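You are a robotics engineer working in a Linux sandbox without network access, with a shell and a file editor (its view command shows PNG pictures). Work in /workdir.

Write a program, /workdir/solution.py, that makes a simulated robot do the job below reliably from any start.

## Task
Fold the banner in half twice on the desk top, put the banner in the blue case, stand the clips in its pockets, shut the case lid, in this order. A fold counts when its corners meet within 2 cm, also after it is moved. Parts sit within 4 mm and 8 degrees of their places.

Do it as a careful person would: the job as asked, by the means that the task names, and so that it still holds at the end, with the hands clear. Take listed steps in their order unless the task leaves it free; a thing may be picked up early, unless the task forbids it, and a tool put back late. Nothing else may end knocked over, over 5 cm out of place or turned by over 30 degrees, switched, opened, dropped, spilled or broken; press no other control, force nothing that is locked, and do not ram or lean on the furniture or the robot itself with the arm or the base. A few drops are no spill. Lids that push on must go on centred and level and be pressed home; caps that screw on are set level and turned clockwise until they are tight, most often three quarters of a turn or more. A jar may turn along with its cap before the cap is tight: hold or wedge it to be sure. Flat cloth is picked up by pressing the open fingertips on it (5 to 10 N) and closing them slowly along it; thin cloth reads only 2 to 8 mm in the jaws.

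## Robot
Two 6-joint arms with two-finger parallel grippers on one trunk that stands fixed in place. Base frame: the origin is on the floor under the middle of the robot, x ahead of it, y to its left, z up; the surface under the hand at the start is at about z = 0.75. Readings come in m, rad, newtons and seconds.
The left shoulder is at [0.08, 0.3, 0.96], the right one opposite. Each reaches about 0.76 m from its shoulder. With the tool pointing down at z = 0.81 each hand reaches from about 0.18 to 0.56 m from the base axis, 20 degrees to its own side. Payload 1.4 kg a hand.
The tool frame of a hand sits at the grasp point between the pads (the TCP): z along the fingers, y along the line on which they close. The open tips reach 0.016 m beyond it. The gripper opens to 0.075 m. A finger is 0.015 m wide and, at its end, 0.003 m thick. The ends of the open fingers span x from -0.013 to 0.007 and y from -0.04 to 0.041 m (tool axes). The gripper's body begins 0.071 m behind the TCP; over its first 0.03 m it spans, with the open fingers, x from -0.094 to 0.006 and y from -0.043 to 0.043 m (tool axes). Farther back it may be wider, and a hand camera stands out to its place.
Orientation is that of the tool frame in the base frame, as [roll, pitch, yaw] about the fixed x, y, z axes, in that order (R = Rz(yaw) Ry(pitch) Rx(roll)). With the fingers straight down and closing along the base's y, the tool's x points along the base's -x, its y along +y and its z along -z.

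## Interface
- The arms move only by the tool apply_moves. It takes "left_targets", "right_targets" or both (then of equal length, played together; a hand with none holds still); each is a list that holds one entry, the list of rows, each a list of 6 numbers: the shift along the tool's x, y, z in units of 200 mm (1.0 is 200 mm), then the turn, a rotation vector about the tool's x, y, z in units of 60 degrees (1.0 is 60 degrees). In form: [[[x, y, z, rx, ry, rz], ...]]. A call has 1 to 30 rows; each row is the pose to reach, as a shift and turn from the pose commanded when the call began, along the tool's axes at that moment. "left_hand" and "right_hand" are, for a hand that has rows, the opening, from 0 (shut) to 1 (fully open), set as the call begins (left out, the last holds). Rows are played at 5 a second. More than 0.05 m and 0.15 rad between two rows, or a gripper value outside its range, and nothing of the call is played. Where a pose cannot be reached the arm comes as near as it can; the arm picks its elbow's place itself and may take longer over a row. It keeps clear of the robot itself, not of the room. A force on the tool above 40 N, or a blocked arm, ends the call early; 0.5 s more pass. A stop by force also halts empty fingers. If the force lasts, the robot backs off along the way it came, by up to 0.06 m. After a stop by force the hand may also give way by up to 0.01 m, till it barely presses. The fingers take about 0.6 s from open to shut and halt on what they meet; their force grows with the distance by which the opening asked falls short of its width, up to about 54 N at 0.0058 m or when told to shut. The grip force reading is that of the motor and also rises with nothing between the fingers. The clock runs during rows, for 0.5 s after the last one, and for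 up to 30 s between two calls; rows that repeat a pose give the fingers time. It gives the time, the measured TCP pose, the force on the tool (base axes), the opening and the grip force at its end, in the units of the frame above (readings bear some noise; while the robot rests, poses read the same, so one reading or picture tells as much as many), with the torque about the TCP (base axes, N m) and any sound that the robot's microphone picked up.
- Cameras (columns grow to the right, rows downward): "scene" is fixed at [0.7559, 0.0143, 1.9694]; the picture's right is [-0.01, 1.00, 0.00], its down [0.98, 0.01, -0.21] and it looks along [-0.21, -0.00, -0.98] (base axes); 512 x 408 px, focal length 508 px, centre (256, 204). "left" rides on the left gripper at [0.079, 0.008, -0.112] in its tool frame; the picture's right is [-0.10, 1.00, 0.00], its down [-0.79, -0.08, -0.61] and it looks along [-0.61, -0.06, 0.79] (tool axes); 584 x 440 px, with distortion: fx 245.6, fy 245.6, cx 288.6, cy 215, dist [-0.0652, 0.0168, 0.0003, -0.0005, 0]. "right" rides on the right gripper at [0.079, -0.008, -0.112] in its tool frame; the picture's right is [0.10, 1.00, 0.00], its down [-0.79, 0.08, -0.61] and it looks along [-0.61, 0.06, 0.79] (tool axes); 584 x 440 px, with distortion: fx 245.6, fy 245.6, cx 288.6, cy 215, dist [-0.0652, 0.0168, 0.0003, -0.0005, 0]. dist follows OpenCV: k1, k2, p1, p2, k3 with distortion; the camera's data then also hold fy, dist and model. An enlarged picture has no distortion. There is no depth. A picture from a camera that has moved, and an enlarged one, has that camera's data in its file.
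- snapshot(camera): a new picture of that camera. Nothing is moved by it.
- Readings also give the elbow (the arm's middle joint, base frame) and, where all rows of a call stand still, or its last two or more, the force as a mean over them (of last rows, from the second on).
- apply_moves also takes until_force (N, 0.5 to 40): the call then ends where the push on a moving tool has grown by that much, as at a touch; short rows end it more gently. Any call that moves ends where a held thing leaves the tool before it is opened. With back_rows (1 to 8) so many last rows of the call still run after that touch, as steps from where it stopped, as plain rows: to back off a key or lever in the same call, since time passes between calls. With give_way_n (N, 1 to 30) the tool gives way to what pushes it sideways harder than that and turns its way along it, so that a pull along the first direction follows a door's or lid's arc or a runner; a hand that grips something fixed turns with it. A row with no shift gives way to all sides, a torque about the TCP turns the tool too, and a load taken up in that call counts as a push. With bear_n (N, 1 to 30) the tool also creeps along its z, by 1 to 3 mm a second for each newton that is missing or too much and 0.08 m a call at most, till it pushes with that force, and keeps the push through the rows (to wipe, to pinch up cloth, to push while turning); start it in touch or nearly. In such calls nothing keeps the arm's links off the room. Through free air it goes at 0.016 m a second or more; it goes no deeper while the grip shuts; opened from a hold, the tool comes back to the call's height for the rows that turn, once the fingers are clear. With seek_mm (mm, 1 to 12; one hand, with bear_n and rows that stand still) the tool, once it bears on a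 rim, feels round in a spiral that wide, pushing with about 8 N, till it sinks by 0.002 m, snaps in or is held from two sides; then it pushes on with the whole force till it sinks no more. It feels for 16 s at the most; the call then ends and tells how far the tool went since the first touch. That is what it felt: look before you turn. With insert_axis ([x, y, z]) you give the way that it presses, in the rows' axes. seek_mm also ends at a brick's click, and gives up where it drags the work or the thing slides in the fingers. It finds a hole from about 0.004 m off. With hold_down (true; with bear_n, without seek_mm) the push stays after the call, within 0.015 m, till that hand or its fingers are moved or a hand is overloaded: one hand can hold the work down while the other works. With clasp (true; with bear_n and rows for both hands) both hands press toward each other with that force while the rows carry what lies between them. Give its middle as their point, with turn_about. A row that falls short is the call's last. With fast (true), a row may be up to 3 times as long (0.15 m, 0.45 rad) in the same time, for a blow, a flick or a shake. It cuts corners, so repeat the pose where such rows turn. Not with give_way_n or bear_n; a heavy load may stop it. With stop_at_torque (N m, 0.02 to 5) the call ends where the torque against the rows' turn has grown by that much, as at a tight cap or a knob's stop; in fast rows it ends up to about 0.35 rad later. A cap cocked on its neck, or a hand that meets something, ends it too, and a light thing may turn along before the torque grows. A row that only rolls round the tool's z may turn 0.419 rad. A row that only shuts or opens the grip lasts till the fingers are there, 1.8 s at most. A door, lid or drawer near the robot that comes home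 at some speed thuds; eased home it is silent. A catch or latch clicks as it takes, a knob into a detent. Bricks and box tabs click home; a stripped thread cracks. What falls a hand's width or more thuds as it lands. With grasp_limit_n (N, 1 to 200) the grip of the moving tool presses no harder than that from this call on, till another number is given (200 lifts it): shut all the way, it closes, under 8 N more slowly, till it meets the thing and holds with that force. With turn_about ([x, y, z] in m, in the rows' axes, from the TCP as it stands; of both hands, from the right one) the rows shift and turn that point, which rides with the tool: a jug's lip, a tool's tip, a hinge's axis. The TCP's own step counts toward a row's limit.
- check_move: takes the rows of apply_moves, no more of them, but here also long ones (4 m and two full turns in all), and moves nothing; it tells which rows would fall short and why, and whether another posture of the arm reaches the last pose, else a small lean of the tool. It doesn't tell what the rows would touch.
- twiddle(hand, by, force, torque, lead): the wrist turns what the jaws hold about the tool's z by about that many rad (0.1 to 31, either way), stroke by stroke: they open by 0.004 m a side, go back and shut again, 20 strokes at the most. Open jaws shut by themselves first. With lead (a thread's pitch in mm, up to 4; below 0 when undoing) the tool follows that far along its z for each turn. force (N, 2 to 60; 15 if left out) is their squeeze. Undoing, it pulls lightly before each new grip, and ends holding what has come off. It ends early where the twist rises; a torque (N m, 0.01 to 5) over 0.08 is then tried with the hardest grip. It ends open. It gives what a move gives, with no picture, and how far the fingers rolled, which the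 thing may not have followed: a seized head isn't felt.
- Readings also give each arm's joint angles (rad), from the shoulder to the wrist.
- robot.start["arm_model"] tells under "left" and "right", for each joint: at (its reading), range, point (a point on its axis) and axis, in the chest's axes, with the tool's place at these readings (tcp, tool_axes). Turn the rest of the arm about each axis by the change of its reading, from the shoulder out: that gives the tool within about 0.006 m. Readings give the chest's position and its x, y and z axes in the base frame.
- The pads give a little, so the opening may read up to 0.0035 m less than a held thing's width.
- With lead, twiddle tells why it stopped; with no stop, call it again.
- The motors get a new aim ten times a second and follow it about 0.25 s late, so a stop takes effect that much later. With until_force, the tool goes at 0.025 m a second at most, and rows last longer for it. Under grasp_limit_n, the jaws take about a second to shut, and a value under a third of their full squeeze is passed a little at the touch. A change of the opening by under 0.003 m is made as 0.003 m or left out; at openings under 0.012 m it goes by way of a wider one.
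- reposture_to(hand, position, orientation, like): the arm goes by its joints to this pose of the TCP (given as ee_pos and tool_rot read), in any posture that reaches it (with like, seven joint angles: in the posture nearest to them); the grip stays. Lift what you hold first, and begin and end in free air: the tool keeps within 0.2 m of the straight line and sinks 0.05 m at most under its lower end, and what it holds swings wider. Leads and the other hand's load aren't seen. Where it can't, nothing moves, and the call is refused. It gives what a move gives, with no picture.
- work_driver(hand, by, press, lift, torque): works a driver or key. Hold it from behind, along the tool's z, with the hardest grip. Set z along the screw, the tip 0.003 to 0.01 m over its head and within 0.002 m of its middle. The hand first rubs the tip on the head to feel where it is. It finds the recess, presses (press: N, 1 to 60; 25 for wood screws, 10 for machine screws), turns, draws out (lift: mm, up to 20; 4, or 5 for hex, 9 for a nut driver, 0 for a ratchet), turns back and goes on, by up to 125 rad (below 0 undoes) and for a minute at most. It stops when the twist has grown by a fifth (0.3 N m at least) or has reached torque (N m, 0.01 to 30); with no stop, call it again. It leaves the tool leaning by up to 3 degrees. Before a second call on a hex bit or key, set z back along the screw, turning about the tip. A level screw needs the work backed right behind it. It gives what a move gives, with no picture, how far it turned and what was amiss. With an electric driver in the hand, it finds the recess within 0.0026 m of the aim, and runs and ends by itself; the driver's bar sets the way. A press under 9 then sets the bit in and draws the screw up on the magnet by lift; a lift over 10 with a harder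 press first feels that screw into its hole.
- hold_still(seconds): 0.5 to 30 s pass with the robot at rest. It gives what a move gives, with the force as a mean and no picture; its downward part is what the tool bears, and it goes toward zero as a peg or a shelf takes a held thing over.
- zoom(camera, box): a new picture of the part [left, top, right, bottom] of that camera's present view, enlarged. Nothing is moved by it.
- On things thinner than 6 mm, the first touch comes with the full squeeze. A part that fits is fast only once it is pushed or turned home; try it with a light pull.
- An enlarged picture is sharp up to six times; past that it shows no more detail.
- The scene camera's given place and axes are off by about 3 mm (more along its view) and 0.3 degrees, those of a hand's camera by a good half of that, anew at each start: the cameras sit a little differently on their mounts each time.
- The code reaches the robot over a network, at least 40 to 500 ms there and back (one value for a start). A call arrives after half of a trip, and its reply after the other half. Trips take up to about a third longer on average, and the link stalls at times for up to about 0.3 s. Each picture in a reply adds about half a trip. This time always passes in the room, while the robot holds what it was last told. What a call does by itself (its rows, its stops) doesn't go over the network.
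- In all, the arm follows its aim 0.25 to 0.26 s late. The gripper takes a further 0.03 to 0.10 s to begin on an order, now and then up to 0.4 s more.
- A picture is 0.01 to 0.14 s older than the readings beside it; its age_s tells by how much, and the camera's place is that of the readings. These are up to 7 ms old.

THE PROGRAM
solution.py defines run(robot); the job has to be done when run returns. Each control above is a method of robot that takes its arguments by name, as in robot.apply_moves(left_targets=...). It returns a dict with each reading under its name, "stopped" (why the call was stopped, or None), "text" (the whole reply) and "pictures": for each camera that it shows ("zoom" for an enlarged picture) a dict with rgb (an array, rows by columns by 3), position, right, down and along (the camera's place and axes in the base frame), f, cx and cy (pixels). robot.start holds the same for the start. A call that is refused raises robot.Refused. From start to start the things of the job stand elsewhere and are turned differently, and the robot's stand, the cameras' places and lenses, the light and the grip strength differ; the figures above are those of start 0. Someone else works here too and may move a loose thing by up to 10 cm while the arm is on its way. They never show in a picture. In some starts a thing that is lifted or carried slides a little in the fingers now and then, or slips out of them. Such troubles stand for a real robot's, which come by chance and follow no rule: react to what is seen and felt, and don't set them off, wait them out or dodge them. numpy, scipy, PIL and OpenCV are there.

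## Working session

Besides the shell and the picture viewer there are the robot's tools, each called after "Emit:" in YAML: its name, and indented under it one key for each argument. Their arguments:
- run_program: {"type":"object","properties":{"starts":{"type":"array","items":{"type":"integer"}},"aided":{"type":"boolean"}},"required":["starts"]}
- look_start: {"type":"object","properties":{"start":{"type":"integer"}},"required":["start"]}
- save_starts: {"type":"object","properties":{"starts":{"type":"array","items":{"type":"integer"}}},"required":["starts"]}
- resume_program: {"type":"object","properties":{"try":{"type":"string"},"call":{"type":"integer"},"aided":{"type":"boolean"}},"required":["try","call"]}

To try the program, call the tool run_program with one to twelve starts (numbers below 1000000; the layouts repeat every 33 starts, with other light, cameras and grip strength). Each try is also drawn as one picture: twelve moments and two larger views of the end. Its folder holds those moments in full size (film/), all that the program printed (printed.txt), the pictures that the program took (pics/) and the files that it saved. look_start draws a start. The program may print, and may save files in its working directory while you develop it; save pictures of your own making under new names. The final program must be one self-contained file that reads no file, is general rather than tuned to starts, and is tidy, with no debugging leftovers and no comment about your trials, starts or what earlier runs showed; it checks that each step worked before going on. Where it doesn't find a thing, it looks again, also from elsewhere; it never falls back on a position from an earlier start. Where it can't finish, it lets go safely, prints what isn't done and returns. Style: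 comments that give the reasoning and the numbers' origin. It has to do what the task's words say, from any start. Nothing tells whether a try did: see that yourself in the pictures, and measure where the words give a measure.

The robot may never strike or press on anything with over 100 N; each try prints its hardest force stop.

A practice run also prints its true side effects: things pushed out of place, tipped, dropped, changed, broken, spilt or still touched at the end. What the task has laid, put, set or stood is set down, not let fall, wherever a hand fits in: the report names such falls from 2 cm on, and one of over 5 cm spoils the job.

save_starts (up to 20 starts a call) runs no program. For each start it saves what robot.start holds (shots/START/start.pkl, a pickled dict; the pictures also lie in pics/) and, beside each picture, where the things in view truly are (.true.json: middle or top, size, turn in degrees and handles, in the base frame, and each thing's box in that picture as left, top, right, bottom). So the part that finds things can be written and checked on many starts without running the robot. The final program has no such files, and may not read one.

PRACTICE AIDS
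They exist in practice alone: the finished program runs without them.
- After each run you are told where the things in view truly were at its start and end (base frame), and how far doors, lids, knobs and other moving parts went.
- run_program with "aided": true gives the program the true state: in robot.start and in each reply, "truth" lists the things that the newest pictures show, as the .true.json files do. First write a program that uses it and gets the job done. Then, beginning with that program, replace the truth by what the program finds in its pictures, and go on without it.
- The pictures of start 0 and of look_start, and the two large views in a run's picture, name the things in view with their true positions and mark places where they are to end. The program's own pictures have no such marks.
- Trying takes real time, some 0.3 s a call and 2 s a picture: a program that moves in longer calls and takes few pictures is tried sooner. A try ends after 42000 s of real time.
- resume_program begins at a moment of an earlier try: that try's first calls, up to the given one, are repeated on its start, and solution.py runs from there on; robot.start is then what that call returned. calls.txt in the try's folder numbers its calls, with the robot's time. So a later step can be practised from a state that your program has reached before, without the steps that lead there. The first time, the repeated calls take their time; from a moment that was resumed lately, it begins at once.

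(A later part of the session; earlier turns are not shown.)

```bash
cd /workdir && cat src/20_pictures.py src/25_fitting.py src/27_models.py
```

```text
# ---------------------------------------------------------------------------------------------
# Pictures
# ---------------------------------------------------------------------------------------------


class Camera:
    """A picture together with the place that it was taken from."""

    def __init__(self, picture):
        self.rgb = np.asarray(picture["rgb"])
        self.position = np.array(picture["position"], float)
        self.axes = np.array([picture["right"], picture["down"], picture["along"]], float).T
        self.focal = np.array([picture["f"], picture.get("fy", picture["f"])], float)
        # The given centre counts from the picture's corner, the pixel indices from a pixel's middle.
        self.centre = np.array([picture["cx"], picture["cy"]], float) - 0.5
        self.lens = np.array(picture.get("dist", np.zeros(5)), float)

    def moved(self, change, pivot):
        """This camera shifted by change[:3] and turned about the pivot by change[3:]."""
        camera, spin = copy(self), turn(change[3:])
        camera.position, camera.axes = pivot + spin @ (self.position - pivot) + change[:3], spin @ self.axes
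        return camera

    def pixels(self, points):
        local = (np.asarray(points) - self.position) @ self.axes
        depth = np.maximum(local[..., 2], 1e-3)
        x, y = np.clip(local[..., 0] / depth, -3, 3), np.clip(local[..., 1] / depth, -3, 3)
        k1, k2, p1, p2, k3 = self.lens
        r2 = x * x + y * y
        radial = 1 + r2 * (k1 + r2 * (k2 + r2 * k3))
        bent = np.stack([x * radial + 2 * p1 * x * y + p2 * (r2 + 2 * x * x),
                         y * radial + p1 * (r2 + 2 * y * y) + 2 * p2 * x * y], -1)
        return bent * self.focal + self.centre

    def rays(self, pixels):
        flat = ((np.asarray(pixels, float) - self.centre) / self.focal).reshape(-1, 1, 2)
        straight = cv2.undistortPoints(flat, np.eye(3), self.lens).reshape(-1, 2)
        return np.column_stack([straight, np.ones(len(straight))]) @ self.axes.T

    def on_plane(self, pixels, height):
        rays = self.rays(pixels)
        reach = (DESK_Z + height - self.position[2]) / np.minimum(rays[:, 2], -1e-3)
        return (self.position + rays * reach[:, None])[:, :2]

    def sample(self, image, points, outside=0):
        """The values of an image of this camera where the points (an array of rows and columns) show."""
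        where = self.pixels(points).astype(np.float32)
        return cv2.remap(image, where[..., 0], where[..., 1], cv2.INTER_LINEAR, borderValue=(outside,) * 4)


def tints(rgb):
    """Logarithmic red-to-green and blue-to-green ratios, which shadows leave alone, and the brightness."""
    logs = np.log(cv2.GaussianBlur(rgb.astype(np.float32), (0, 0), 0.6) + 6)
    return logs[..., 0] - logs[..., 1], logs[..., 2] - logs[..., 1], logs.mean(-1)


def purpleness(rgb):
    """About 0.55 on the banner's ground, 0.15 on its print and near 0 on desk, robot, case and clips."""
    red, blue, _ = tints(rgb)
    return np.where(blue > -0.05, 0.55 * blue + 0.83 * red, np.minimum(0.55 * blue + 0.83 * red, 0)).astype(np.float32)


def blueness(rgb):
    """1 on the case, about a half on the banner and 0 on the desk, grey things and clips."""
    red, blue, _ = tints(rgb)
    return np.clip((blue - red - 0.1) / 0.7, 0, 1)


def orangeness(rgb):
    """1 on the clips and 0 on the desk, whose red tints were measured as over 0.4 and under 0.19; 0 on the banner."""
    red, blue, _ = tints(rgb)
    return np.clip((red - 0.14) / 0.3, 0, 1) * np.clip((0.05 - blue) / 0.25, 0, 1)


def disc(radius):
    return cv2.getStructuringElement(cv2.MORPH_ELLIPSE, (2 * radius + 1, 2 * radius + 1))


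def covered(rgb):
    """The pixels of banner and clips, and those next to them."""
    return cv2.dilate(((purpleness(rgb) > 0.3) | (orangeness(rgb) > 0.5)).astype(np.uint8), disc(3)) > 0


def fill_hull(mask, pixels):
    cv2.fillConvexPoly(mask, cv2.convexHull(np.clip(pixels, -4000, 4000).round().astype(np.int32)), 1)


def box_corners(low, high):
    return np.array(list(product(*zip(low, high))))


class Chart:
    """A level rectangle over the desk as a grid of cells: rows run along x, columns along y."""

    def __init__(self, low, high, height=0.0, cell=0.001):
        self.low, self.cell = np.array(low, float), cell
        x, y = (np.arange(low[k], high[k], cell) for k in (0, 1))
        self.points = np.stack([*np.meshgrid(x, y, indexing="ij"), np.full((len(x), len(y)), DESK_Z + height)], -1)

    def read(self, image, places):
        """An image's values at places on the desk."""
        cells = (np.asarray(places) - self.low) / self.cell
        return ndimage.map_coordinates(image, np.moveaxis(cells, -1, 0), order=1)

    def outline(self, mask):
        """The longest outline in a mask, counterclockwise on the desk."""
        contours, _ = cv2.findContours(mask.astype(np.uint8), cv2.RETR_EXTERNAL, cv2.CHAIN_APPROX_NONE)
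        line = self.low + max(contours, key=len)[:, 0, ::-1] * self.cell
        return line if cv2.contourArea(line.astype(np.float32), True) > 0 else line[::-1]
# ---------------------------------------------------------------------------------------------
# Fitting box models to pictures
# ---------------------------------------------------------------------------------------------


class Solid:
    """A thing made of boxes, each either in the thing's colour (paint 1) or not (paint 0)."""

    def __init__(self, middles, axes, halves, paints, counts):
        self.middles, self.axes, self.halves, self.paints, self.counts = middles, axes, halves, paints, counts

    @classmethod
    def of(cls, boxes, spacing):
        """From (low corner, high corner, paint) triples; edges are sampled about every spacing metres."""
        low, high, paints = (np.array(column, float) for column in zip(*boxes))
        halves = (high - low) / 2
        counts = np.round(2 * halves / spacing).astype(int)
        return cls((low + high) / 2, np.tile(np.eye(3), (len(boxes), 1, 1)), halves, paints, counts)

    def placed(self, origin, axes):
        return Solid(origin + self.middles @ axes.T, axes @ self.axes, self.halves, self.paints, self.counts)

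    def as_screen(self):
        """This solid as something that only hides others."""
        return Solid(self.middles, self.axes, self.halves, 0 * self.paints, 0 * self.counts)

    def __add__(self, other):
        return Solid(*(np.concatenate([mine, theirs]) for mine, theirs in zip(vars(self).values(), vars(other).values())))

    def edges(self):
        """Points along all edges, and the edges' directions."""
        box, along, spots = edge_pattern(self.counts.tobytes())
        points = self.middles[box] + np.einsum("nij,nj->ni", self.axes[box], spots * self.halves[box])
        return points, self.axes[box, :, along]

    def trace(self, origin, rays):
        """The paint that each ray meets first, and after how many ray lengths."""
        starts = np.einsum("bi,bij->bj", origin - self.middles, self.axes)
        paint, depth = np.zeros(len(rays)), np.full(len(rays), np.inf)
        for start, axes, half, own in zip(starts, self.axes, self.halves, self.paints):
            slowness = 1 / (rays @ axes + 1e-12)
            middle, spread = -start * slowness, half * np.abs(slowness)
            enter, leave = (middle - spread).max(1), (middle + spread).min(1)
            hit = (enter < leave) & (enter > 0) & (enter < depth)
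            paint[hit], depth[hit] = own, enter[hit]
        return paint, depth


@lru_cache(maxsize=None)
def edge_pattern(counts):
    """For each sample on the edges of boxes: its box, the axis of its edge and its place in half sizes."""
    rows = []
    for box, count in enumerate(np.frombuffer(counts, int).reshape(-1, 3)):
        for along, first, second in product(range(3), (-1, 1), (-1, 1)):
            for share in (np.arange(count[along]) + 0.5) / max(count[along], 1):
                rows.append([box, along, *np.roll([2 * share - 1, first, second], along)])
    rows = np.array(rows)
    return rows[:, 0].astype(int), rows[:, 1].astype(int), rows[:, 2:]


def look_up(image, pixels):
    pixels = pixels.astype(np.float32)
    return cv2.remap(image, pixels[..., 0], pixels[..., 1], cv2.INTER_CUBIC, borderMode=cv2.BORDER_REPLICATE)


class EdgeMatch:
    """Where the colour edges of a solid show in a picture, searched across the places where they are expected."""

    def __init__(self, solid, camera, colour, reach, hidden=None):
        points, directions = solid.edges()
        pixels = camera.pixels(points)
        normals = camera.pixels(points + 1e-3 * directions) - pixels
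        normals = normals[:, ::-1] * [-1, 1] / (np.linalg.norm(normals, axis=1, keepdims=True) + 1e-9)
        inside = ((pixels > 3) & (pixels < np.array(colour.shape[::-1]) - 4)).all(1)
        inside &= (points - camera.position) @ camera.axes[:, 2] > 0.03
        if hidden is not None:
            inside &= look_up(hidden.astype(np.float32), pixels[None])[0] < 0.5
        index = np.flatnonzero(inside)
        index = index[solid.trace(camera.position, points[index] - camera.position)[1] > 0.998]
        self.index, self.expected = index[:0], 0
        if len(index) == 0:
            return
        sides = [solid.trace(camera.position, camera.rays(pixels[index] + step * normals[index]))[0] for step in (0.2, -0.2)]
        rise = sides[0] - sides[1]
        index, normals = index[rise != 0], (normals[index] * rise[:, None])[rise != 0]
        self.expected = len(index)
        if len(index) == 0:
            return
        # Of the steps toward the thing's colour, the nearest clear one is taken.
        steps = np.arange(-reach - 1.5, reach + 1.6, 0.5)
        profile = look_up(colour, pixels[index, None] + steps[None, :, None] * normals[:, None])
        gain, steps = profile[:, 6:] - profile[:, :-6], steps[3:-3]
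        best = (gain * (1 - 0.5 * np.abs(steps) / reach)).argmax(1)
        spots = pixels[index] + steps[best, None] * normals
        # Blur mixes the two sides' colours linearly, so their shares give the edge to a fraction of a pixel.
        steps = np.arange(-2.5, 2.6, 0.5)
        mix = look_up(camera.rgb.astype(np.float32), spots[:, None] + steps[None, :, None] * normals[:, None])
        contrast = mix[:, -1] - mix[:, 0]
        share = np.einsum("nsc,nc->ns", mix - mix[:, :1], contrast) / ((contrast**2).sum(1, keepdims=True) + 1)
        spots += (2.5 - 0.5 * (np.clip(share, 0, 1).sum(1) - 0.5))[:, None] * normals
        clear = gain[np.arange(len(best)), best] > 0.35
        if hidden is not None:
            clear &= look_up(hidden.astype(np.float32), spots[None])[0] < 0.5
        self.index, self.spots, self.normals = index[clear], spots[clear], normals[clear]

    def misfit(self, points, camera):
        if len(self.index) == 0:
            return np.zeros(0)
        return ((camera.pixels(points[self.index]) - self.spots) * self.normals).sum(1)


def fit_edges(build, guess, spread, colour, reaches, hidden=None):
    """Adjust numbers till the (solid, camera) pair that build makes of them fits the edges in the picture.

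    spread tells how far off each guess may be. Returns the numbers, their covariance,
    and the share of the expected edges that were found in their place.
    """
    guess, spread = np.array(guess, float), np.array(spread, float)
    change = np.zeros(len(guess))

    def misfit(change):
        solid, camera = build(guess + change * spread)
        return match.misfit(solid.edges()[0], camera)

    for reach in reaches:
        match = EdgeMatch(*build(guess + change * spread), colour, reach, hidden)
        best = least_squares(lambda c: np.append(misfit(c), 0.5 * c), change, loss="cauchy",
                             f_scale=max(0.5, reach / 5), max_nfev=10)
        change = best.x
    # Neighbouring edge points err alike, so each counts as if it were off by two pixels.
    covariance = np.linalg.inv(best.jac.T @ best.jac / 2**2 + np.eye(len(guess))) * np.outer(spread, spread)
    return guess + change * spread, covariance, (np.abs(misfit(change)) < 1.5).sum() / max(match.expected, 12)
# ---------------------------------------------------------------------------------------------
# The case and the clips
# ---------------------------------------------------------------------------------------------

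# The case's own frame lies on the desk under its middle, with x toward the hinge.
# The sizes were measured by fitting these boxes to pictures from many sides.
CASE_HALF, CASE_INSIDE, CASE_RIM, CASE_FLOOR = 0.1277, 0.125, 0.041, 0.004
FRAME_TOP, DIVIDER_X = 0.012, (-0.0675, -0.0625)
POCKET_X, POCKET_YS, POCKET_HALF = -0.0962, (-0.09, -0.03, 0.03, 0.09), (0.0137, 0.0212)
HINGE = np.array([0.131, 0.0, 0.046])
LID_OPEN, LID_LENGTH = np.radians(105), 0.258
TAB_END, TAB_HALF = 0.28, 0.03
CLIP_HALF, CLIP_HEIGHT, CLIP_WALL = (0.02, 0.0125), 0.03, 0.004


def case_body():
    """Floor, divider, walls, rounded corners and the grey frame. The pockets' edges show at the frame's top."""
    outer, inner, end, foot = CASE_HALF, CASE_INSIDE, 0.122, 0.003
    boxes = [([-inner, -inner, foot], [inner, inner, CASE_FLOOR], 1),
             ([DIVIDER_X[0], -inner, foot], [DIVIDER_X[1], inner, FRAME_TOP + 0.002], 1)]
    for near, far in ((-outer, -inner), (inner, outer)):
        boxes += [([near, -end, foot], [far, end, CASE_RIM], 1), ([-end, near, foot], [end, far, CASE_RIM], 1)]
    for x, y in product((-0.124, 0.124), repeat=2):
        boxes.append(([x - 0.0022, y - 0.0022, foot], [x + 0.0022, y + 0.0022, CASE_RIM], 1))
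    front, back = POCKET_X - POCKET_HALF[0], POCKET_X + POCKET_HALF[0]
    for near, far in ((-inner, front), (back, DIVIDER_X[0])):
        boxes.append(([near, -inner, CASE_FLOOR], [far, inner, FRAME_TOP], 0))
    cuts = [-inner] + [y + side * POCKET_HALF[1] for y in POCKET_YS for side in (-1, 1)] + [inner]
    boxes += [([front, cuts[k], CASE_FLOOR], [back, cuts[k + 1], FRAME_TOP], k % 2) for k in range(len(cuts) - 1)]
    return Solid.of(boxes, 0.007)


CASE_BODY = case_body()
# The lid as it lies when shut, seen from the hinge.
CASE_LID = Solid.of([([-LID_LENGTH, -0.1272, -0.002], [-0.001, 0.1272, 0.002], 1)], 0.007)


class Case:
    """Where the case stands and how far its lid is open."""

    def __init__(self, x, y, yaw, lid=LID_OPEN):
        self.place, self.yaw, self.lid = np.array([x, y]), yaw, lid

    def point(self, local):
        return at(self.place, 0) + np.asarray(local) @ yawed(self.yaw).T

    def local(self, points):
        return (np.asarray(points) - at(self.place, 0)) @ yawed(self.yaw)

    def solid(self):
        return (CASE_BODY + CASE_LID.placed(HINGE, turn([0, self.lid, 0]))).placed(at(self.place, 0), yawed(self.yaw))

    def on_lid(self, radius, y=0.0, above=0.0):
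        """The point of the lid this far from the hinge."""
        return self.point(HINGE + turn([0, self.lid, 0]) @ [-radius, y, above])

    def clearance(self, hand, pose, walls=True):
        """How far the arm stays from the lid, and from the case's body."""
        middles, radii = arm_spheres(hand, pose)
        local = self.local(middles)
        from_hinge = (local - HINGE) @ turn([0, self.lid, 0])
        beyond = [np.abs(from_hinge + [TAB_END / 2, 0, 0]) - [TAB_END / 2, CASE_HALF, 0.004]]
        if walls:
            beyond.append(np.abs(local) - [CASE_HALF, CASE_HALF, CASE_RIM])
        return float((np.linalg.norm(np.maximum(beyond, 0), axis=-1) - radii).min())


# A clip is a channel that is open upward and at its ends; its frame lies under its middle, x along it.
CLIP = Solid.of([([-CLIP_HALF[0], near, 0], [CLIP_HALF[0], far, top], 1) for near, far, top in (
    (-CLIP_HALF[1], CLIP_WALL - CLIP_HALF[1], CLIP_HEIGHT), (CLIP_HALF[1] - CLIP_WALL, CLIP_HALF[1], CLIP_HEIGHT),
    (CLIP_WALL - CLIP_HALF[1], CLIP_HALF[1] - CLIP_WALL, CLIP_WALL))], 0.003)
```

```bash
cd /workdir && cat src/30_bannerview.py src/35_clipview.py src/40_eyes.py
```

```text
# ---------------------------------------------------------------------------------------------
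# Seeing the banner
# ---------------------------------------------------------------------------------------------

# Measured on the flat banner: its sides, and the middle of the pale stripe inside each short side.
LONG, SHORT, STRIPE = 0.40, 0.30, 0.03


class Tip:
    """A pointed place of the banner's outline, with the two edges that leave it."""

    def __init__(self, place, edges, index=0):
        self.place, self.edges, self.index = place, edges, index
        self.inward = unit(edges[0] + edges[1])
        self.angle = float(np.arccos(np.clip(edges[0] @ edges[1], -1, 1)))
        self.missing = 0.0  # how much of the point is cut off, as where it is tucked under

    @classmethod
    def square(cls, place, inward):
        return cls(place, [heading(bearing(inward) + side * np.pi / 4) for side in (-1, 1)])


class BannerView:
    """The banner's outline on the desk and the tips of that outline, from one picture."""

    def __init__(self, camera, low, high, height=0.002):
        self.camera = camera
        self.chart = chart = Chart(low, high, height)
        self.tint = camera.sample(np.where(camera.hidden, 0, purpleness(camera.rgb)), chart.points)
        self.hidden = cv2.dilate(camera.sample(camera.hidden.astype(np.uint8), chart.points, 1), disc(4))
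        self.hidden[[0, 1, -2, -1]] = self.hidden[:, [0, 1, -2, -1]] = 1
        ground = cv2.morphologyEx((self.tint > 0.3).astype(np.uint8), cv2.MORPH_OPEN, disc(1))
        # The print is too pale to tell from the floor by itself, but it is never far from the ground colour.
        mask = ground | (cv2.morphologyEx(ground, cv2.MORPH_CLOSE, disc(11)) & (self.tint > 0.06))
        labels, count = ndimage.label(ndimage.binary_fill_holes(cv2.morphologyEx(mask, cv2.MORPH_CLOSE, disc(2))))
        sizes = np.bincount(labels.ravel(), minlength=2)[1:]
        self.mask = labels == 1 + sizes.argmax()
        self.area = sizes.max() * chart.cell**2
        self.found = self.area > 4e-4
        self.tips, self.line = [], np.zeros((0, 2))
        if self.found:
            self.middle = chart.points[self.mask][:, :2].mean(0)
            self.line = self._even(chart.outline(self.mask))
            self.seen = chart.read(self.hidden, self.line) == 0
            self.tips = self._find_tips()

    @staticmethod
    def _even(line):
        """The outline smoothed and with one point for each millimetre."""
        line = ndimage.gaussian_filter1d(line, 1.5, axis=0, mode="wrap")
        line = np.vstack([line, line[:1]])
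        run = np.append(0, np.cumsum(np.linalg.norm(np.diff(line, axis=0), axis=1)))
        steps = np.arange(0, run[-1], 0.001)
        return np.column_stack([np.interp(steps, run, line[:, k]) for k in (0, 1)])

    def stretch(self, first, last):
        """The outline from one index to another, counterclockwise."""
        return self.line[np.arange(first, first + (last - first) % len(self.line) + 1) % len(self.line)]

    def _find_tips(self):
        line = self.line
        ahead, behind = np.roll(line, -18, 0) - line, np.roll(line, 18, 0) - line
        opening = (np.arctan2(behind[:, 1], behind[:, 0]) - np.arctan2(ahead[:, 1], ahead[:, 0])) % (2 * np.pi)
        sharpest = (opening == ndimage.minimum_filter1d(opening, 31, mode="wrap")) & (opening < np.radians(140))
        return [self._tip_at(index) for index in np.flatnonzero(sharpest & self.seen)]

    def _tip_at(self, index):
        sides = [self.line[(index + sign * np.arange(5, 26)) % len(self.line)] for sign in (1, -1)]
        edges = [unit(side[10:].mean(0) - side[:10].mean(0)) for side in sides]
        tip = Tip(self.line[index], edges, index)
        if tip.angle > np.radians(150):
            tip.inward = across(unit(edges[0] - edges[1]))
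        return tip

    def tip_toward(self, direction):
        """The place of the outline that sticks out farthest in a direction."""
        index = int(np.argmax(self.line @ direction))
        return min([tip for tip in self.tips if norm(tip.place - self.line[index]) < 0.012] or [self._tip_at(index)],
                   key=lambda tip: tip.angle)

    def corner(self, expected, within):
        """The square corner that lies turned like the expected one and near it, or None.

        It is where the two edges meet, which blur and a curled point disturb less than the outline's very end.
        """
        if not self.found:
            return None
        near = self.seen & (np.linalg.norm(self.line - expected.place, axis=1) < within + 0.03)
        index = int(np.argmin(np.where(near, self.line @ expected.inward, np.inf)))
        place = np.zeros(2)
        for sign, along, inward in ((1, *expected.edges), (-1, *expected.edges[::-1])):
            run = (index + sign * np.arange(10, 50)) % len(self.line)
            points = self.line[run[self.seen[run]]]
            if len(points) < 12 or (points[-1] - points[0]) @ along < 0.0007 * len(points):
                return None
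            place += inward * np.median(points @ inward)
        corner = Tip(place, expected.edges, index)
        corner.missing = max(0.0, (self.line[index] - place) @ expected.inward)
        return corner if near[index] and norm(place - expected.place) < within else None

    def printed(self, corners):
        """The share of the banner within a convex figure that is pale print."""
        figure = np.zeros(self.mask.shape, np.uint8)
        fill_hull(figure, ((np.array(corners) - self.chart.low) / self.chart.cell)[:, ::-1])
        inside = (figure & cv2.erode(self.mask.astype(np.uint8), disc(4))) > 0
        return ((self.tint < 0.35) & inside).sum() / max(inside.sum(), 1)

    def striped_edge(self, start, end):
        """The two ends of the uppermost layer's short side, told by its stripe, or None if that doesn't show.

        The side is expected to run from start to end with the banner on its left.
        """
        along, length = unit(end - start), norm(end - start)
        runs, depths = np.arange(-0.04, length + 0.04, 0.001), np.arange(-0.015, 0.08, 0.001)
        tint = self.chart.read(self.tint, start + runs[:, None, None] * along + depths[:, None] * across(along))
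        # The stripe is 8 mm wide and has the ground colour on both sides.
        ridge = np.minimum(tint[:, :-18], tint[:, 18:]) - tint[:, 9:-9]
        ridge, depths = ndimage.gaussian_filter1d(np.clip(ridge, -0.1, 0.4), 2.0, axis=1), depths[9:-9]
        # The path through it that gathers most while it wanders little.
        total, before = np.zeros(ridge.shape), np.zeros(ridge.shape, int)
        for row in range(len(runs)):
            ways = np.array([np.roll(total[row - 1], 1) - 0.1, total[row - 1], np.roll(total[row - 1], -1) - 0.1])
            ways[0, 0] = ways[2, -1] = -np.inf
            before[row], total[row] = ways.argmax(0) - 1, np.maximum(ways.max(0), 0) + ridge[row] - 0.1
        last, column = np.unravel_index(total.argmax(), total.shape)
        path = []
        for row in range(last, -1, -1):
            if total[row, column] <= 0:
                break
            path.append(start + runs[row] * along + (depths[column] - STRIPE) * across(along))
            column += before[row, column]
        return (path[-1], path[0]) if len(path) > 600 * length else None
# ---------------------------------------------------------------------------------------------
# Seeing the clips
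# ---------------------------------------------------------------------------------------------


class Clip:
    """Where a clip stands on the desk; its yaw is that of its length, and counts up to half a turn."""

    def __init__(self, x, y, yaw, foot=0.0):
        self.place, self.yaw, self.foot = np.array([x, y]), yaw, foot
        self.match = 1.0  # the share of its outline that a picture bore out

    def solid(self):
        return CLIP.placed(at(self.place, self.foot), yawed(self.yaw))

    def corners(self):
        half = np.array([*CLIP_HALF, CLIP_HEIGHT])
        return at(self.place, self.foot) + box_corners(half * [-1, -1, 0], half) @ yawed(self.yaw).T


def orange_patches(camera):
    """The orange patches that are about as large as a clip on the desk would show there, as (place, mask)."""
    orange = ((orangeness(camera.rgb) > 0.5) & ~camera.hidden).astype(np.uint8)
    count, labels, stats, middles = cv2.connectedComponentsWithStats(cv2.morphologyEx(orange, cv2.MORPH_CLOSE, disc(1)))
    patches = []
    for label in range(1, count):
        place = camera.on_plane(middles[label][None], CLIP_HEIGHT / 2)[0]
        expected = cv2.contourArea(cv2.convexHull(camera.pixels(Clip(*place, 0).corners()).astype(np.float32)))
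        if 0.3 * expected < stats[label, cv2.CC_STAT_AREA] < 2.5 * expected:
            patches.append((place, labels == label))
    return patches


def fit_clip(camera, place, mask, foot=0.0, foot_doubt=0.001):
    """The clip that shows as this patch."""
    def overlap(yaw):
        drawn = np.zeros(mask.shape, np.uint8)
        fill_hull(drawn, camera.pixels(Clip(*place, yaw).corners()))
        return (mask & (drawn > 0)).sum() / (mask | (drawn > 0)).sum()

    yaw = max(np.arange(0, np.pi, np.pi / 12), key=overlap)
    size = np.sqrt(mask.sum())
    numbers, _, match = fit_edges(lambda v: (Clip(*v).solid(), camera), [*place, yaw, foot], [0.01, 0.01, 0.3, foot_doubt],
                                  orangeness(camera.rgb), (max(3, size / 6), max(3, size / 12), 3), camera.hidden)
    clip = Clip(*numbers)
    clip.match = match
    return clip
# ---------------------------------------------------------------------------------------------
# Looking
# ---------------------------------------------------------------------------------------------

# Drawn back and aside, the hands hide least of the desk from the scene camera.
PARKED = {hand: (np.array([0.16, 0.5 * SIDE[hand], 1.0]), tool(0.9 * SIDE[hand])) for hand in HANDS}


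class Eyes:
    """Takes pictures with the cameras' true places, and keeps track of the case."""

    def __init__(self, robot, arms):
        self.robot, self.arms = robot, arms
        self.overview = Camera(robot.start["pictures"]["scene"])
        self.scene_error = np.zeros(6)
        self.mount_error = {hand: np.zeros(6) for hand in HANDS}
        self.case = self.first_case = None

    def scene(self, points=None):
        """A picture of the scene camera, enlarged to just hold the given points."""
        if points is None:
            camera = Camera(self.robot.snapshot(camera="scene")["pictures"]["scene"])
        else:
            pixels, size = self.overview.pixels(points), np.array(self.overview.rgb.shape[1::-1])
            low = np.clip(np.floor(pixels.min(0)) - 3, 0, size - 20)
            high = np.clip(np.ceil(pixels.max(0)) + 4, low + 20, size)
            camera = Camera(self.robot.zoom(camera="scene", box=[int(v) for v in (*low, *high)])["pictures"]["zoom"])
        camera = camera.moved(self.scene_error, self.overview.position)
        camera.hidden = self._behind_arms(camera, HANDS)
        return camera

    def from_hand(self, hand):
        arms = self.arms
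        camera = Camera(self.robot.snapshot(camera=hand)["pictures"][hand])
        (read_at, read_axes), (point, axes) = arms.reading(hand), arms.pose(hand)
        camera = camera.moved(np.append(point - read_at, turn_between(read_axes, axes)), read_at)
        camera = camera.moved((self.mount_error[hand].reshape(2, 3) @ axes.T).ravel(), point)
        # The outline of fingers and gripper, traced in a picture and taken back into the tool's axes.
        mask = np.zeros(camera.rgb.shape[:2], np.uint8)
        finger = np.array([[0.007, 0, 0.017], [0.007, 0.004, 0.017], [-0.005, 0.016, -0.015], [-0.028, 0.06, -0.038],
                           [-0.045, 0.05, -0.055], [-0.045, 0, -0.04]]) + [0, arms.gap(hand) / 2, 0]
        body = np.array([[x, y, z] for x, z in ((-0.03, -0.038), (-0.06, -0.13)) for y in (-0.075, 0.075)])
        for part in (finger, finger * [1, -1, 1], body):
            fill_hull(mask, camera.pixels(point + part @ axes.T))
        camera.hidden = cv2.dilate(mask, disc(3)) > 0
        return camera

    def _behind_arms(self, camera, hands):
        """The pixels that the arms may hide, from generous boxes round their links."""
        mask = np.zeros(camera.rgb.shape[:2], np.uint8)
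        cube = box_corners([-1] * 3, [1] * 3)
        for hand in hands:
            point, axes = self.arms.pose(hand)
            links = [np.append(ARM_ROOT[hand], SHOULDER_Z), np.array(self.arms.state[hand + "_elbow"]),
                     point - axes @ (WRIST_TO_TCP + [0, 0, WRIST_LINK]), point - axes @ (WRIST_TO_TCP - [0, 0, 0.05])]
            for start, end, girth in zip(links, links[1:], (0.04, 0.04, 0.05)):
                fill_hull(mask, camera.pixels(np.vstack([start + girth * cube, end + girth * cube])))
            half = self.arms.gap(hand) / 2
            fingers = np.vstack([box_corners([-0.013, -half - 0.004, 0], [0.007, half + 0.004, TIP]),
                                 box_corners([-0.085, -0.06, -0.11], [0.006, 0.06, -0.06])])
            for part in (fingers, box_corners([0, -0.03, -0.16], [0.105, 0.03, -0.09])):
                fill_hull(mask, camera.pixels(point + part @ axes.T))
        return mask > 0

    def find_case(self, camera):
        """Look for the open case all over the desk, and fit it in an enlarged picture. Returns whether it was found."""
        colour = blueness(camera.rgb)
        chart = Chart([0.1, -0.9], [0.8, 0.5], FRAME_TOP, 0.005)
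        seen = camera.sample(np.where(camera.hidden, 0, colour - 0.5).astype(np.float32), chart.points)
        # From above it is a blue square with a grey frame round four pockets, and bare desk before and beside it.
        offsets = np.stack(np.meshgrid(*[np.arange(-0.22, 0.221, 0.005)] * 2, indexing="ij"), -1)
        yaws, scores = np.radians(np.arange(-36, 37, 6)), []
        for yaw in yaws:
            x, y = np.moveaxis(offsets @ yawed(yaw)[:2, :2], -1, 0)
            out = np.maximum(abs(x), abs(y)) - CASE_HALF
            pocket = (abs(x - POCKET_X) < POCKET_HALF[0]) & (np.abs(y[..., None] - POCKET_YS).min(-1) < POCKET_HALF[1])
            pattern = np.select([(out > 0.02) & (out < 0.05) & (x < 0), out > 0, pocket, x < DIVIDER_X[0]], [-1, 0, 2, -2], 1)
            scores.append(cv2.filter2D(seen, -1, pattern.astype(np.float32), borderType=cv2.BORDER_CONSTANT))
        score, yaw = np.max(scores, 0), yaws[np.argmax(scores, 0)]
        peaks = np.argwhere(score == ndimage.maximum_filter(score, 9))
        peaks = sorted(map(tuple, peaks), key=lambda peak: -score[peak])[:6]
        # Other blue things look much the same at this coarse scale; the edges tell them apart.
        fits = [self._fit_case(camera, Case(*chart.points[peak][:2], yaw[peak]), (8, 5, 3)) for peak in peaks]
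        if not self.check_case(max(fits, key=lambda fit: fit[1])[0]):
            return False
        self.first_case = self.first_case or self.case
        return True

    def check_case(self, *guesses):
        """Fit the case, which is light and may have been pushed, in an enlarged picture. Returns whether it fits."""
        camera = self.scene(guesses[0].point(box_corners([-0.18, -0.17, 0], [0.2, 0.17, 0.1])))
        camera.hidden |= covered(camera.rgb)
        case, match = max((self._fit_case(camera, guess, (12, 6, 3)) for guess in guesses), key=lambda fit: fit[1])
        log('case', mm(case.place), np.degrees([case.yaw, case.lid]).round(1), round(match, 2))
        if match > 0.5:
            self.case = case
        return match > 0.5

    @staticmethod
    def _fit_case(camera, guess, reaches):
        numbers, _, match = fit_edges(lambda v: (Case(*v).solid(), camera), [*guess.place, guess.yaw, guess.lid],
                                      [0.03, 0.03, 0.2, 0.05], blueness(camera.rgb), reaches, camera.hidden)
        return Case(*numbers), match

    def register(self, camera, pivot, spread, reaches):
        """How a camera has to be shifted and turned to see the case where it stands."""
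        solid = self.case.solid()
        return fit_edges(lambda change: (solid, camera.moved(change, pivot)), np.zeros(6), spread,
                         blueness(camera.rgb), reaches, camera.hidden)

    def case_from(self, hand, camera):
        """The case's origin and axes as they are to a hand, from its picture; None if the case isn't made out."""
        point, camera = self.arms.pose(hand)[0], copy(camera)
        camera.hidden = camera.hidden | covered(camera.rgb)
        change, _, match = self.register(camera, point, [0.006] * 3 + [0.02] * 3, (14, 8, 4, 3))
        log('  case from hand', mm(change[:3]), np.degrees(change[3:]).round(1), round(match, 2))
        # The hand truly is elsewhere by that change, so to the hand the case seems off the other way.
        back = turn(-change[3:])
        origin = point + back @ (at(self.case.place, 0) - point - change[:3])
        return (origin, back @ yawed(self.case.yaw)) if match > 0.45 else None

    def desk(self, low, high):
        """An enlarged picture of a part of the desk, in which the lid with its purple label and orange tab is masked."""
        camera = self.scene(box_corners(at(low, 0), at(high, 0.03)))
        mask = camera.hidden.astype(np.uint8)
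        for length, half in ((LID_LENGTH, CASE_HALF), (TAB_END + 0.015, TAB_HALF + 0.015)):
            corners = product((0, length), (-half, half), (-0.005, 0.005))
            fill_hull(mask, camera.pixels([self.case.on_lid(*corner) for corner in corners]))
        camera.hidden = mask > 0
        return camera

    def banner(self, camera=None):
        """The banner as it lies on the desk to the left of the case."""
        low, high = self.first_case.place + [-0.21, 0.1], self.first_case.place + [0.36, 0.84]
        return BannerView(camera or self.desk(low, high), low, high)

    def corner(self, hand, expected, within, height=0.002):
        """A corner of the banner near an expected one, as that hand's camera shows it, or None."""
        view = BannerView(self.from_hand(hand), expected.place - within - 0.06, expected.place + within + 0.06, height)
        corner = view.corner(expected, within)
        dbg_corner(view, expected, corner, hand)
        return corner

    def clips(self, camera=None):
        """The clips on the desk to the left of the case."""
        low, high = self.first_case.place + [-0.2, 0.14], self.first_case.place + [0.42, 0.95]
        camera = camera or self.desk(low, high)
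        clips = [fit_clip(camera, place, mask) for place, mask in orange_patches(camera) if ((low < place) & (place < high)).all()]
        log('clips', [(mm(c.place), round(np.degrees(c.yaw)), round(c.match, 2)) for c in clips])
        return [clip for clip in clips if clip.match > 0.25]

    def clips_at_case(self):
        """The clips in the case and before it."""
        camera = self.desk(*np.sort(self.case.point([[-0.18, -0.16, 0], [0.1, 0.16, 0]])[:, :2], 0))
        clips = [fit_clip(camera, place, mask, CASE_FLOOR) for place, mask in orange_patches(camera)]
        log('clips at case', [(mm(self.case.local(at(c.place, 0))[:2] - [POCKET_X, 0]), round(np.degrees(c.yaw)), round(c.match, 2)) for c in clips])
        return [clip for clip in clips if abs(self.case.local(at(clip.place, 0))[1]) < 0.14]
```

```bash
cd /workdir && cat src/45_calibration.py src/48_crew.py src/50_cloth.py
```

```text
# ---------------------------------------------------------------------------------------------
# Calibration: the hands lie several degrees from where they read, almost wholly through zero errors
# of the joints. A few looks at the case from each hand tell these, and the cameras' own errors.
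# ---------------------------------------------------------------------------------------------

# Places of the TCP in the case's frame and the spots looked at: near ones first, all well above banner and clips.
VIEWPOINTS = {
    "right": [([-0.11, 0.0, 0.16], [-0.03, 0.0, 0.0]), ([-0.03, -0.12, 0.14], [-0.02, 0.0, 0.0]),
              ([-0.08, 0.27, 0.16], [-0.02, 0.0, 0.0])],
    "left": [([-0.12, 0.22, 0.17], [-0.02, 0.0, 0.0]), ([0.03, 0.3, 0.17], [0.0, 0.0, 0.0]),
             ([-0.12, 0.46, 0.2], [0.0, 0.0, 0.0])],
}


def looking_pose(hand, point, target):
    """A pose at the point whose camera has the target in the half of its picture that the fingers leave free."""
    way = target - point - UP * 0.11
    yaw = bearing(way)
    out = outward(hand, point)
    yaw = out + np.clip(wrap(yaw - out), -1.6, 1.6)
    tilt = max(0.0, np.arctan2(norm(way[:2]) + 0.08, -way[2]) - 0.35)
    return within_reach(hand, (point, tool(yaw, min(tilt, 0.8))))


class Calibration:
    """A linear least-squares estimate of the case's place, the scene camera's error and each arm's errors."""

    def __init__(self, eyes):
        self.eyes, self.case = eyes, eyes.case
        mount = [0.0017] * 3 + [0.003] * 3
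        spread = np.concatenate([[0.03, 0.03, 0.05], [0.003] * 3 + [0.005] * 3, [0.035] * 6, mount, [0.035] * 6, mount])
        self.normal, self.pull = np.diag(spread**-2.0), np.zeros(len(spread))
        self.slots = {"scene": slice(3, 9), "left": slice(9, 21), "right": slice(21, 33)}
        self.errors = np.zeros(len(spread))

    def add(self, name, effect, pivot, change, covariance):
        """Take in that a camera, as now corrected, still needed this change to fit the case."""
        rows = np.zeros((6, len(self.errors)))
        rows[:, self.slots[name]] = effect
        rows[:2, :2] = -np.eye(2)
        rows[:, 2] = -np.array([*across(pivot[:2] - self.case.place), 0, 0, 0, 1])
        weighted = rows.T @ np.linalg.inv(covariance)
        self.normal += weighted @ rows
        self.pull += weighted @ (change + rows @ self.errors)
        self.errors = np.linalg.solve(self.normal, self.pull)
        eyes = self.eyes
        eyes.case = Case(*self.case.place + self.errors[:2], self.case.yaw + self.errors[2])
        eyes.scene_error = self.errors[self.slots["scene"]]
        for hand in HANDS:
            zero_error, eyes.mount_error[hand] = self.errors[self.slots[hand]].reshape(2, 6)
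            eyes.arms.set_zero_error(hand, zero_error)

    def add_scene(self):
        eyes = self.eyes
        camera = eyes.scene(eyes.case.point(box_corners([-0.15, -0.15, 0], [0.2, 0.15, 0.1])))
        change, covariance, found = eyes.register(camera, camera.position, [0.02] * 6, (6, 3))
        log('cal scene', (change[:3]*1000).round(1), np.degrees(change[3:]).round(2), round(found, 2))
        if found > 0.4:
            self.add("scene", np.eye(6), camera.position, change, covariance)

    def add_view(self, hand, first):
        """Returns whether the case was made out."""
        eyes, arms = self.eyes, self.eyes.arms
        camera, (point, axes) = eyes.from_hand(hand), arms.pose(hand)
        # Before the first view is in, the picture may be thirty pixels off: several guesses are followed up.
        guesses = [np.zeros(6)]
        if first:
            guesses += [np.append(np.zeros(3), 0.06 * sign * axis) for axis in camera.axes.T for sign in (1, -1)]
        for guess in guesses:
            change, covariance, found = eyes.register(camera.moved(guess, point), point, [0.015] * 3 + [0.08] * 3,
                                                      (24, 14, 8, 4, 3) if first else (10, 6, 4, 3))
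            log('cal', hand, (change[:3]*1000).round(1), np.degrees(change[3:]+guess[3:]).round(2), round(found, 2))
            if found > 0.6:
                effect = jacobian(hand, arms.joints(hand))
                # Backlash, largest in the first joint, makes each posture a little different.
                play = effect @ np.diag(np.array([0.006, 0.003, 0.003, 0.003, 0.003, 0.003])**2) @ effect.T
                self.add(hand, np.hstack([effect, np.kron(np.eye(2), axes)]), point, change + guess, covariance + play)
                return True
        return False


def calibrate(eyes):
    arms = eyes.arms
    calibration = Calibration(eyes)
    calibration.add_scene()
    for hand in ("right", "left"):
        seen = 0
        for place, target in VIEWPOINTS[hand]:
            arms.go(hand, looking_pose(hand, eyes.case.point(place), eyes.case.point(target)), gap=0.0, speed=0.4, wait=1)
            seen += calibration.add_view(hand, seen == 0)
        arms.go(hand, PARKED[hand], speed=0.4)
# ---------------------------------------------------------------------------------------------
# Getting about
# ---------------------------------------------------------------------------------------------

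TRAVEL_HEIGHT = 0.14  # of the TCP, clear of the case's walls, the clips and the crumpled banner


def raised(pose, by):
    return pose[0] + UP * by, pose[1]


class Crew:
    """Arms and eyes together: what every step of the job builds on."""

    def __init__(self, arms, eyes):
        self.arms, self.eyes = arms, eyes

    @property
    def case(self):
        return self.eyes.case

    @property
    def edge(self):
        """The desk's near edge, which the case stands a little way behind."""
        return self.eyes.first_case.place[0] - 0.175

    def route(self, hand, goal, height, pace):
        """Rows to a goal: up, round and down, drawn back toward the robot as far as the open lid requires."""
        start = self.arms.aim[hand]

        def aloft(pose, back):
            point = np.append(pose[0][:2], max(pose[0][2], DESK_Z + height))
            if back == 0:
                return within_reach(hand, (point, pose[1]))
            out = point[:2] - ARM_ROOT[hand]
            point[:2] -= unit(out) * np.clip(norm(out) - 0.28, 0, back)
            return upright(hand, point, yaw_of(pose[1]))

        def leg(a, b, speed, between=blend):
            count = int(np.ceil(stride(a, b) / (ROW_TIME * min(speed, pace)) - 0.01))
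            return [within_reach(hand, between(a, b, step / count)) for step in range(1, count + 1)]

        best, most = None, -np.inf
        enough = min(0.035, *(self.case.clearance(hand, pose, walls=False) - 0.003 for pose in (start, goal)))
        for back in (0, 0.06, 0.12, 0.2, 0.3):
            corners = [start, aloft(start, 0), aloft(start, back), aloft(goal, back), aloft(goal, 0), goal]
            # The arm trails its rows and so cuts corners, which matters most on the way up and down.
            rows = leg(*corners[0:2], 0.22) + leg(*corners[1:3], 0.3)
            rows += leg(*corners[2:4], 0.42, lambda a, b, share: swung(hand, a, b, share))
            rows += leg(*corners[3:5], 0.3) + leg(*corners[4:6], 0.18) + [goal]
            room = min(self.case.clearance(hand, pose, walls=False) for pose in rows)
            if room > most:
                best, most = rows, room
            if room >= enough:
                break
        if most < 0.015: log('TIGHT ROUTE', hand, round(most, 3), round(enough, 3))
        return best

    def travel(self, goals, gaps=None, height=TRAVEL_HEIGHT, wait=0, pace=0.5):
        rows = {hand: self.route(hand, goal, height, pace) for hand, goal in goals.items()}
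        return self.arms.play_all(rows, gaps, wait)

    def park(self, hands=HANDS):
        away = {hand: PARKED[hand] for hand in hands if stride(self.arms.aim[hand], PARKED[hand]) > 0.01}
        if away:
            self.travel(away)

    def other_views(self):
        """Pictures of the desk from the hands, for what the scene camera doesn't show. They start and end parked."""
        for hand, ys in (("left", (0.55, 0.25)), ("right", (-0.4, -0.1))):
            for y in ys:
                self.arms.go(hand, looking_pose(hand, at([0.25, y], 0.28), at([0.48, y], 0)), speed=0.3, wait=1)
                camera = self.eyes.from_hand(hand)
                self.arms.go(hand, PARKED[hand], speed=0.3)
                yield camera

    def locate_case(self):
        """Find the case: where it was, else anywhere, else with the hands' cameras."""
        eyes = self.eyes
        if self.case and eyes.check_case(self.case):
            return
        if not (eyes.find_case(eyes.scene()) or any(map(eyes.find_case, self.other_views()))):
            raise Trouble("the open case is not to be seen")
# ---------------------------------------------------------------------------------------------
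# Handling cloth
# ---------------------------------------------------------------------------------------------

PINCH_DEPTH = 0.02  # the arm gives about 0.4 N for each millimetre, so this presses with some 8 N
NARROW = np.radians(50)
LAYER = 0.002  # what each layer adds to a stack's height
HANG_BACK = 0.065  # the banner hangs this far before the place to which its lower edge is drawn


class Pinch:
    """A way for a hand to pinch the cloth at a tip of its outline.

    One fingertip stands on the cloth, the other on the desk just outside it. The hand follows inward as they close,
    so the first stays where it is and the second pushes all layers up between them.
    """

    def __init__(self, hand, tip, yaw, tilt, opening, stack):
        self.hand, self.tip, self.yaw, self.tilt, self.opening, self.stack = hand, tip, yaw, tilt, opening, stack
        closing = across(heading(yaw))
        self.closing = closing if closing @ tip.inward >= 0 else -closing
        askew = np.arccos(min(self.closing @ tip.inward, 1))
        # Closing askew, the fingers stand farther in so that the inner one is still on the cloth.
        self.inset = (opening / 2 - 0.006 + 0.011 * askew * (tip.angle > NARROW)) * tip.inward
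        self.sweep = self.closing * opening / 2 * min(1.0, np.sqrt(2) * np.cos(askew))
        self.cost, self.anchor = 0.0, None

    def pose(self, rise, shift=(0, 0), shut=0.0):
        """The pose with the fingertips this far above the desk, once the fingers have shut by that share."""
        # The inner fingertip stands higher by the stack, so that the outer one stays on the desk under all layers.
        lean = self.stack / max(self.opening * (1 - shut), 0.02)
        axes = turn(np.append(-across(self.closing), 0) * lean) @ tool(self.yaw, self.tilt)
        return at(self.tip.place + self.inset + shift + shut * self.sweep, rise) - TIP * axes[:, 2], axes


class Lane:
    """A strip of the desk along which the banner is drawn out; its trailing edge comes to rest at the origin."""

    def __init__(self, origin, slant):
        self.origin, self.slant = np.array(origin), slant
        self.ahead, self.left = heading(slant), across(heading(slant))

    def point(self, ahead, left=0.0):
        return self.origin + ahead * self.ahead + left * self.left


class Grasp:
    """Both hands holding the banner side by side: their axes when the pair faces ahead, their span, the cloth's drop."""

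    def __init__(self, axes, span, drop):
        self.axes, self.span, self.drop = axes, span, drop

    def poses(self, lane, ahead, height):
        return {hand: fingertips_at(hand, at(lane.point(ahead, SIDE[hand] * self.span / 2), height),
                                    yawed(lane.slant) @ self.axes[hand]) for hand in HANDS}

    def stations(self, far):
        """Ahead and height from the hang on: the lower edge grazes the desk, so it trails instead of tucking under."""
        return [(-HANG_BACK, self.drop + 0.03), (-0.015, self.drop - 0.02), (0.125, self.drop - 0.1),
                (far, max(self.drop - far - 0.01, 0.012))]


class ClothHands(Crew):
    """The moves that spreading, folding and stowing have in common."""

    def holds(self, hand):
        """Shut on nothing the jaws read 0; a single layer reads about 0.8 mm."""
        return 0.0004 < self.arms.gap(hand) < 0.025

    def look(self):
        self.park()
        views = map(self.eyes.banner, chain([None], self.other_views()))
        view = next((view for view in views if view.found), None)
        if view is None:
            raise Trouble("the banner is not to be seen on the desk")
        dbg_view(view, self)
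        return view

    def pinch_choices(self, hand, tip, slack=1.0, opening=0.04, layers=1, later=None):
        """The pinches that the arm can make at a tip, best first.

        slack tells how freely the closing line may be turned; later is a place and a turn to which the grip has to go.
        """
        out, choices = outward(hand, tip.place), []
        # A blunt tip is gathered from its point inward; a narrow one is simply taken between the fingers.
        best = bearing(tip.inward) + (np.pi / 2 if tip.angle > NARROW else 0)
        for off in np.radians(np.arange(-180, 180, 10)):
            yaw = out + wrap(best + off - out)
            if abs(yaw - out) > MOST_TWIST or abs(wrap(off, np.pi)) > 2 * slack:
                continue
            cost = abs(wrap(off, np.pi)) / slack + 0.2 * abs(yaw - out)
            if later:
                cost += 8 * max(0.0, abs(wrap(yaw + later[1] - outward(hand, later[0]))) - MOST_TWIST + 0.05)
            for tilt in np.arange(0, 0.81, 0.1):
                pinch = Pinch(hand, tip, yaw, tilt, opening, layers * LAYER)
                if min(joint_room(hand, *pinch.pose(-0.015, shut=1)), joint_room(hand, *pinch.pose(0.04))) > 0.08:
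                    pinch.cost = cost + tilt / 0.4
                    choices.append(pinch)
        return [pinch for pinch in sorted(choices, key=lambda pinch: pinch.cost)[:60]
                if self.case.clearance(hand, pinch.pose(0)) > 0.01 and off_trunk(hand, pinch.pose(0)) > 0.005
                and min(self.case.clearance(hand, pinch.pose(rise), walls=False) for rise in (0, 0.1)) > 0.03]

    @staticmethod
    def pair_of(left, right):
        """The best two of the hands' choices that leave room between the arms, or None."""
        for pair in sorted(product(left, right), key=lambda pair: pair[0].cost + pair[1].cost)[:900]:
            if all(between_arms({p.hand: p.pose(rise, shut=1) for p in pair}) > 0.012 for rise in (0, 0.05)):
                return pair
        return None

    def pinch(self, pinches, flat=False):
        """Make these pinches; one that comes up empty is made once more, larger. Returns whether all hold.

        On flat cloth the hand's own camera finds the corner anew, and each pinch notes where on the cloth it holds.
        """
        arms, open_hands = self.arms, list(pinches)
        self.travel({p.hand: p.pose(0.04) for p in pinches}, {p.hand: p.opening for p in pinches}, 0.12, wait=1)
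        for _ in range(2):
            for p in open_hands if flat else ():
                corner = self.eyes.corner(p.hand, p.tip, 0.025, p.stack)
                if corner is None:
                    return False
                p.tip = corner
            self._press_and_close(open_hands)
            open_hands = [p for p in open_hands if not self.holds(p.hand)]
            if not open_hands:
                return True
            for p in open_hands:
                vars(p).update(vars(Pinch(p.hand, p.tip, p.yaw, p.tilt, p.opening + 0.015, p.stack)))
                p.inset = p.inset + (0 if flat else 0.008) * p.tip.inward
            arms.follow({p.hand: [p.pose(0.04)] for p in open_hands}, 0.1, {p.hand: p.opening for p in open_hands}, wait=2)
        return False

    def _press_and_close(self, pinches):
        arms = self.arms
        arms.follow({p.hand: [p.pose(0.012)] for p in pinches}, 0.1, wait=1)
        # Going on the same way, the joints keep the same lag, so what is off here can be taken out on the way down.
        shifts = {p.hand: (p.pose(0.012)[0] - arms.pose(p.hand)[0])[:2] for p in pinches}
        arms.follow({p.hand: [p.pose(-PINCH_DEPTH, shifts[p.hand])] for p in pinches}, 0.07)
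        for p in pinches:
            p.anchor = fingertips(arms.pose(p.hand))[:2] + p.sweep
        dbg_pinch(self, pinches, 'press')
        steps = max(2, round(max(p.opening for p in pinches) / 0.02))
        for share in np.arange(1, steps + 1) / steps:
            arms.play({p.hand: [p.pose(-PINCH_DEPTH, shifts[p.hand], share)] for p in pinches},
                      {p.hand: p.opening * (1 - share) for p in pinches}, grasp_limit_n=30)
        dbg_pinch(self, pinches, 'shut')
        arms.follow({p.hand: [p.pose(0.025, shut=1)] for p in pinches}, 0.12)
        dbg_pinch(self, pinches, 'up')

    def let_go(self):
        """Set down what the hands hold, in the middle of the free desk if it hangs from them, and draw them back."""
        arms = self.arms
        holding = [hand for hand in HANDS if self.holds(hand)]
        if any(fingertips(arms.pose(hand))[2] > DESK_Z + 0.045 for hand in holding):
            self.park([hand for hand in HANDS if hand not in holding])
            paths = {}
            for hand in holding:
                place = np.array([self.edge + 0.17, self.case.place[1] + 0.38 + 0.1 * SIDE[hand]])
                axes, height = tool(outward(hand, place)), arms.aim[hand][0][2] - DESK_Z
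                paths[hand] = [fingertips_at(hand, at(place, share * height + 0.015), axes) for share in (0.8, 0.4, 0)]
            arms.follow(paths, 0.2)
        if holding:
            arms.grip(dict.fromkeys(holding, 0.04))
        self.park()

    def carry(self, stations, speed=0.2, **options):
        """Both hands through a list of pairs of poses. Returns whether both still hold."""
        stopped = self.arms.follow({hand: [station[hand] for station in stations] for hand in HANDS}, speed, **options)
        return not stopped and all(map(self.holds, HANDS))

    def span(self):
        return norm(fingertips(self.arms.pose("left")) - fingertips(self.arms.pose("right")))

    def lanes(self, width, rest, far, also=None, apart=0.035):
        """The lanes beside the case for a cloth this wide, those first in which the arms stretch least.

        also is a further place in the lane, as ahead and left, that the left hand will have to reach;
        apart is the least distance of the cloth from the case.
        """
        def strain(lane):
            reaches = [norm(lane.point(far, SIDE[hand] * (width / 2 - 0.024)) - ARM_ROOT[hand]) for hand in HANDS]
            reaches += [norm(lane.point(*also) - ARM_ROOT["left"])] if also else []
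            return sum(max(0.0, reach - 0.5)**2 for reach in reaches) + 0.03 * lane.slant**2 + 0.004 * lane.origin[1]

        beside = self.case.place[1] + CASE_HALF + apart
        return sorted((Lane([self.edge + rest + 0.1 * slant, beside + aside + width / 2 * np.cos(slant)], slant)
                       for slant in np.arange(0, 0.36, 0.05) for aside in np.arange(0, 0.55 - width, 0.01)), key=strain)

    def lane_for(self, grasp, lanes, stations):
        """The first of the lanes in which the right arm stays clear of case and lid."""
        def room(lane):
            poses = [grasp.poses(lane, *station)["right"] for station in stations]
            return min(min(self.case.clearance("right", pose, walls=False) - 0.03, self.case.clearance("right", pose) - 0.015)
                       for pose in poses)

        return next((lane for lane in lanes if room(lane) > 0), max(lanes, key=lambda lane: lane.origin[1]))

    def hang(self, grasp, lane):
        """Lift what both hands hold off the desk, turning the pair to face along the lane. Returns whether they hold."""
        left, right = (fingertips(self.arms.aim[hand]) for hand in HANDS)
        middle, slant = (left + right) / 2, wrap(bearing(left - right) - np.pi / 2)
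        goal, span = at(lane.point(-HANG_BACK), grasp.drop + 0.06), norm((left - right)[:2])
        stations = []
        for share in np.linspace(0, 1, 7)[1:]:
            # The pair turns before it is high, where the forearms would be in each other's way.
            turned = min(1.0, 1.5 * share)
            way = Lane((middle + (goal - middle) * share)[:2], slant + (lane.slant - slant) * turned)
            station = {}
            for hand, start in zip(HANDS, (left, right)):
                before = yawed(-slant) @ self.arms.aim[hand][1]
                axes = yawed(way.slant) @ turn(turn_between(before, grasp.axes[hand]) * turned) @ before
                place = way.point(0, SIDE[hand] * (span + (grasp.span - span) * share) / 2)
                station[hand] = fingertips_at(hand, np.append(place, start[2] + (goal[2] - start[2]) * share**0.8), axes)
            stations.append(station)
        return self.carry(stations, 0.25)

    def shake(self, swings):
        """A few jerks make layers that cling to each other fall open."""
        rows = {hand: [within_reach(hand, (self.arms.aim[hand][0] + swing * share, self.arms.aim[hand][1]))
                       for share in (1, 1, 0, 0, 1, 1, 0, 0, 1, 0)] for hand, swing in swings.items()}
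        self.arms.play_all(rows, wait=6)
        return all(map(self.holds, swings))

    def shake_out(self, lane):
        return self.shake({hand: np.append(0.05 * lane.ahead - 0.015 * SIDE[hand] * lane.left, -0.03) for hand in HANDS})
```

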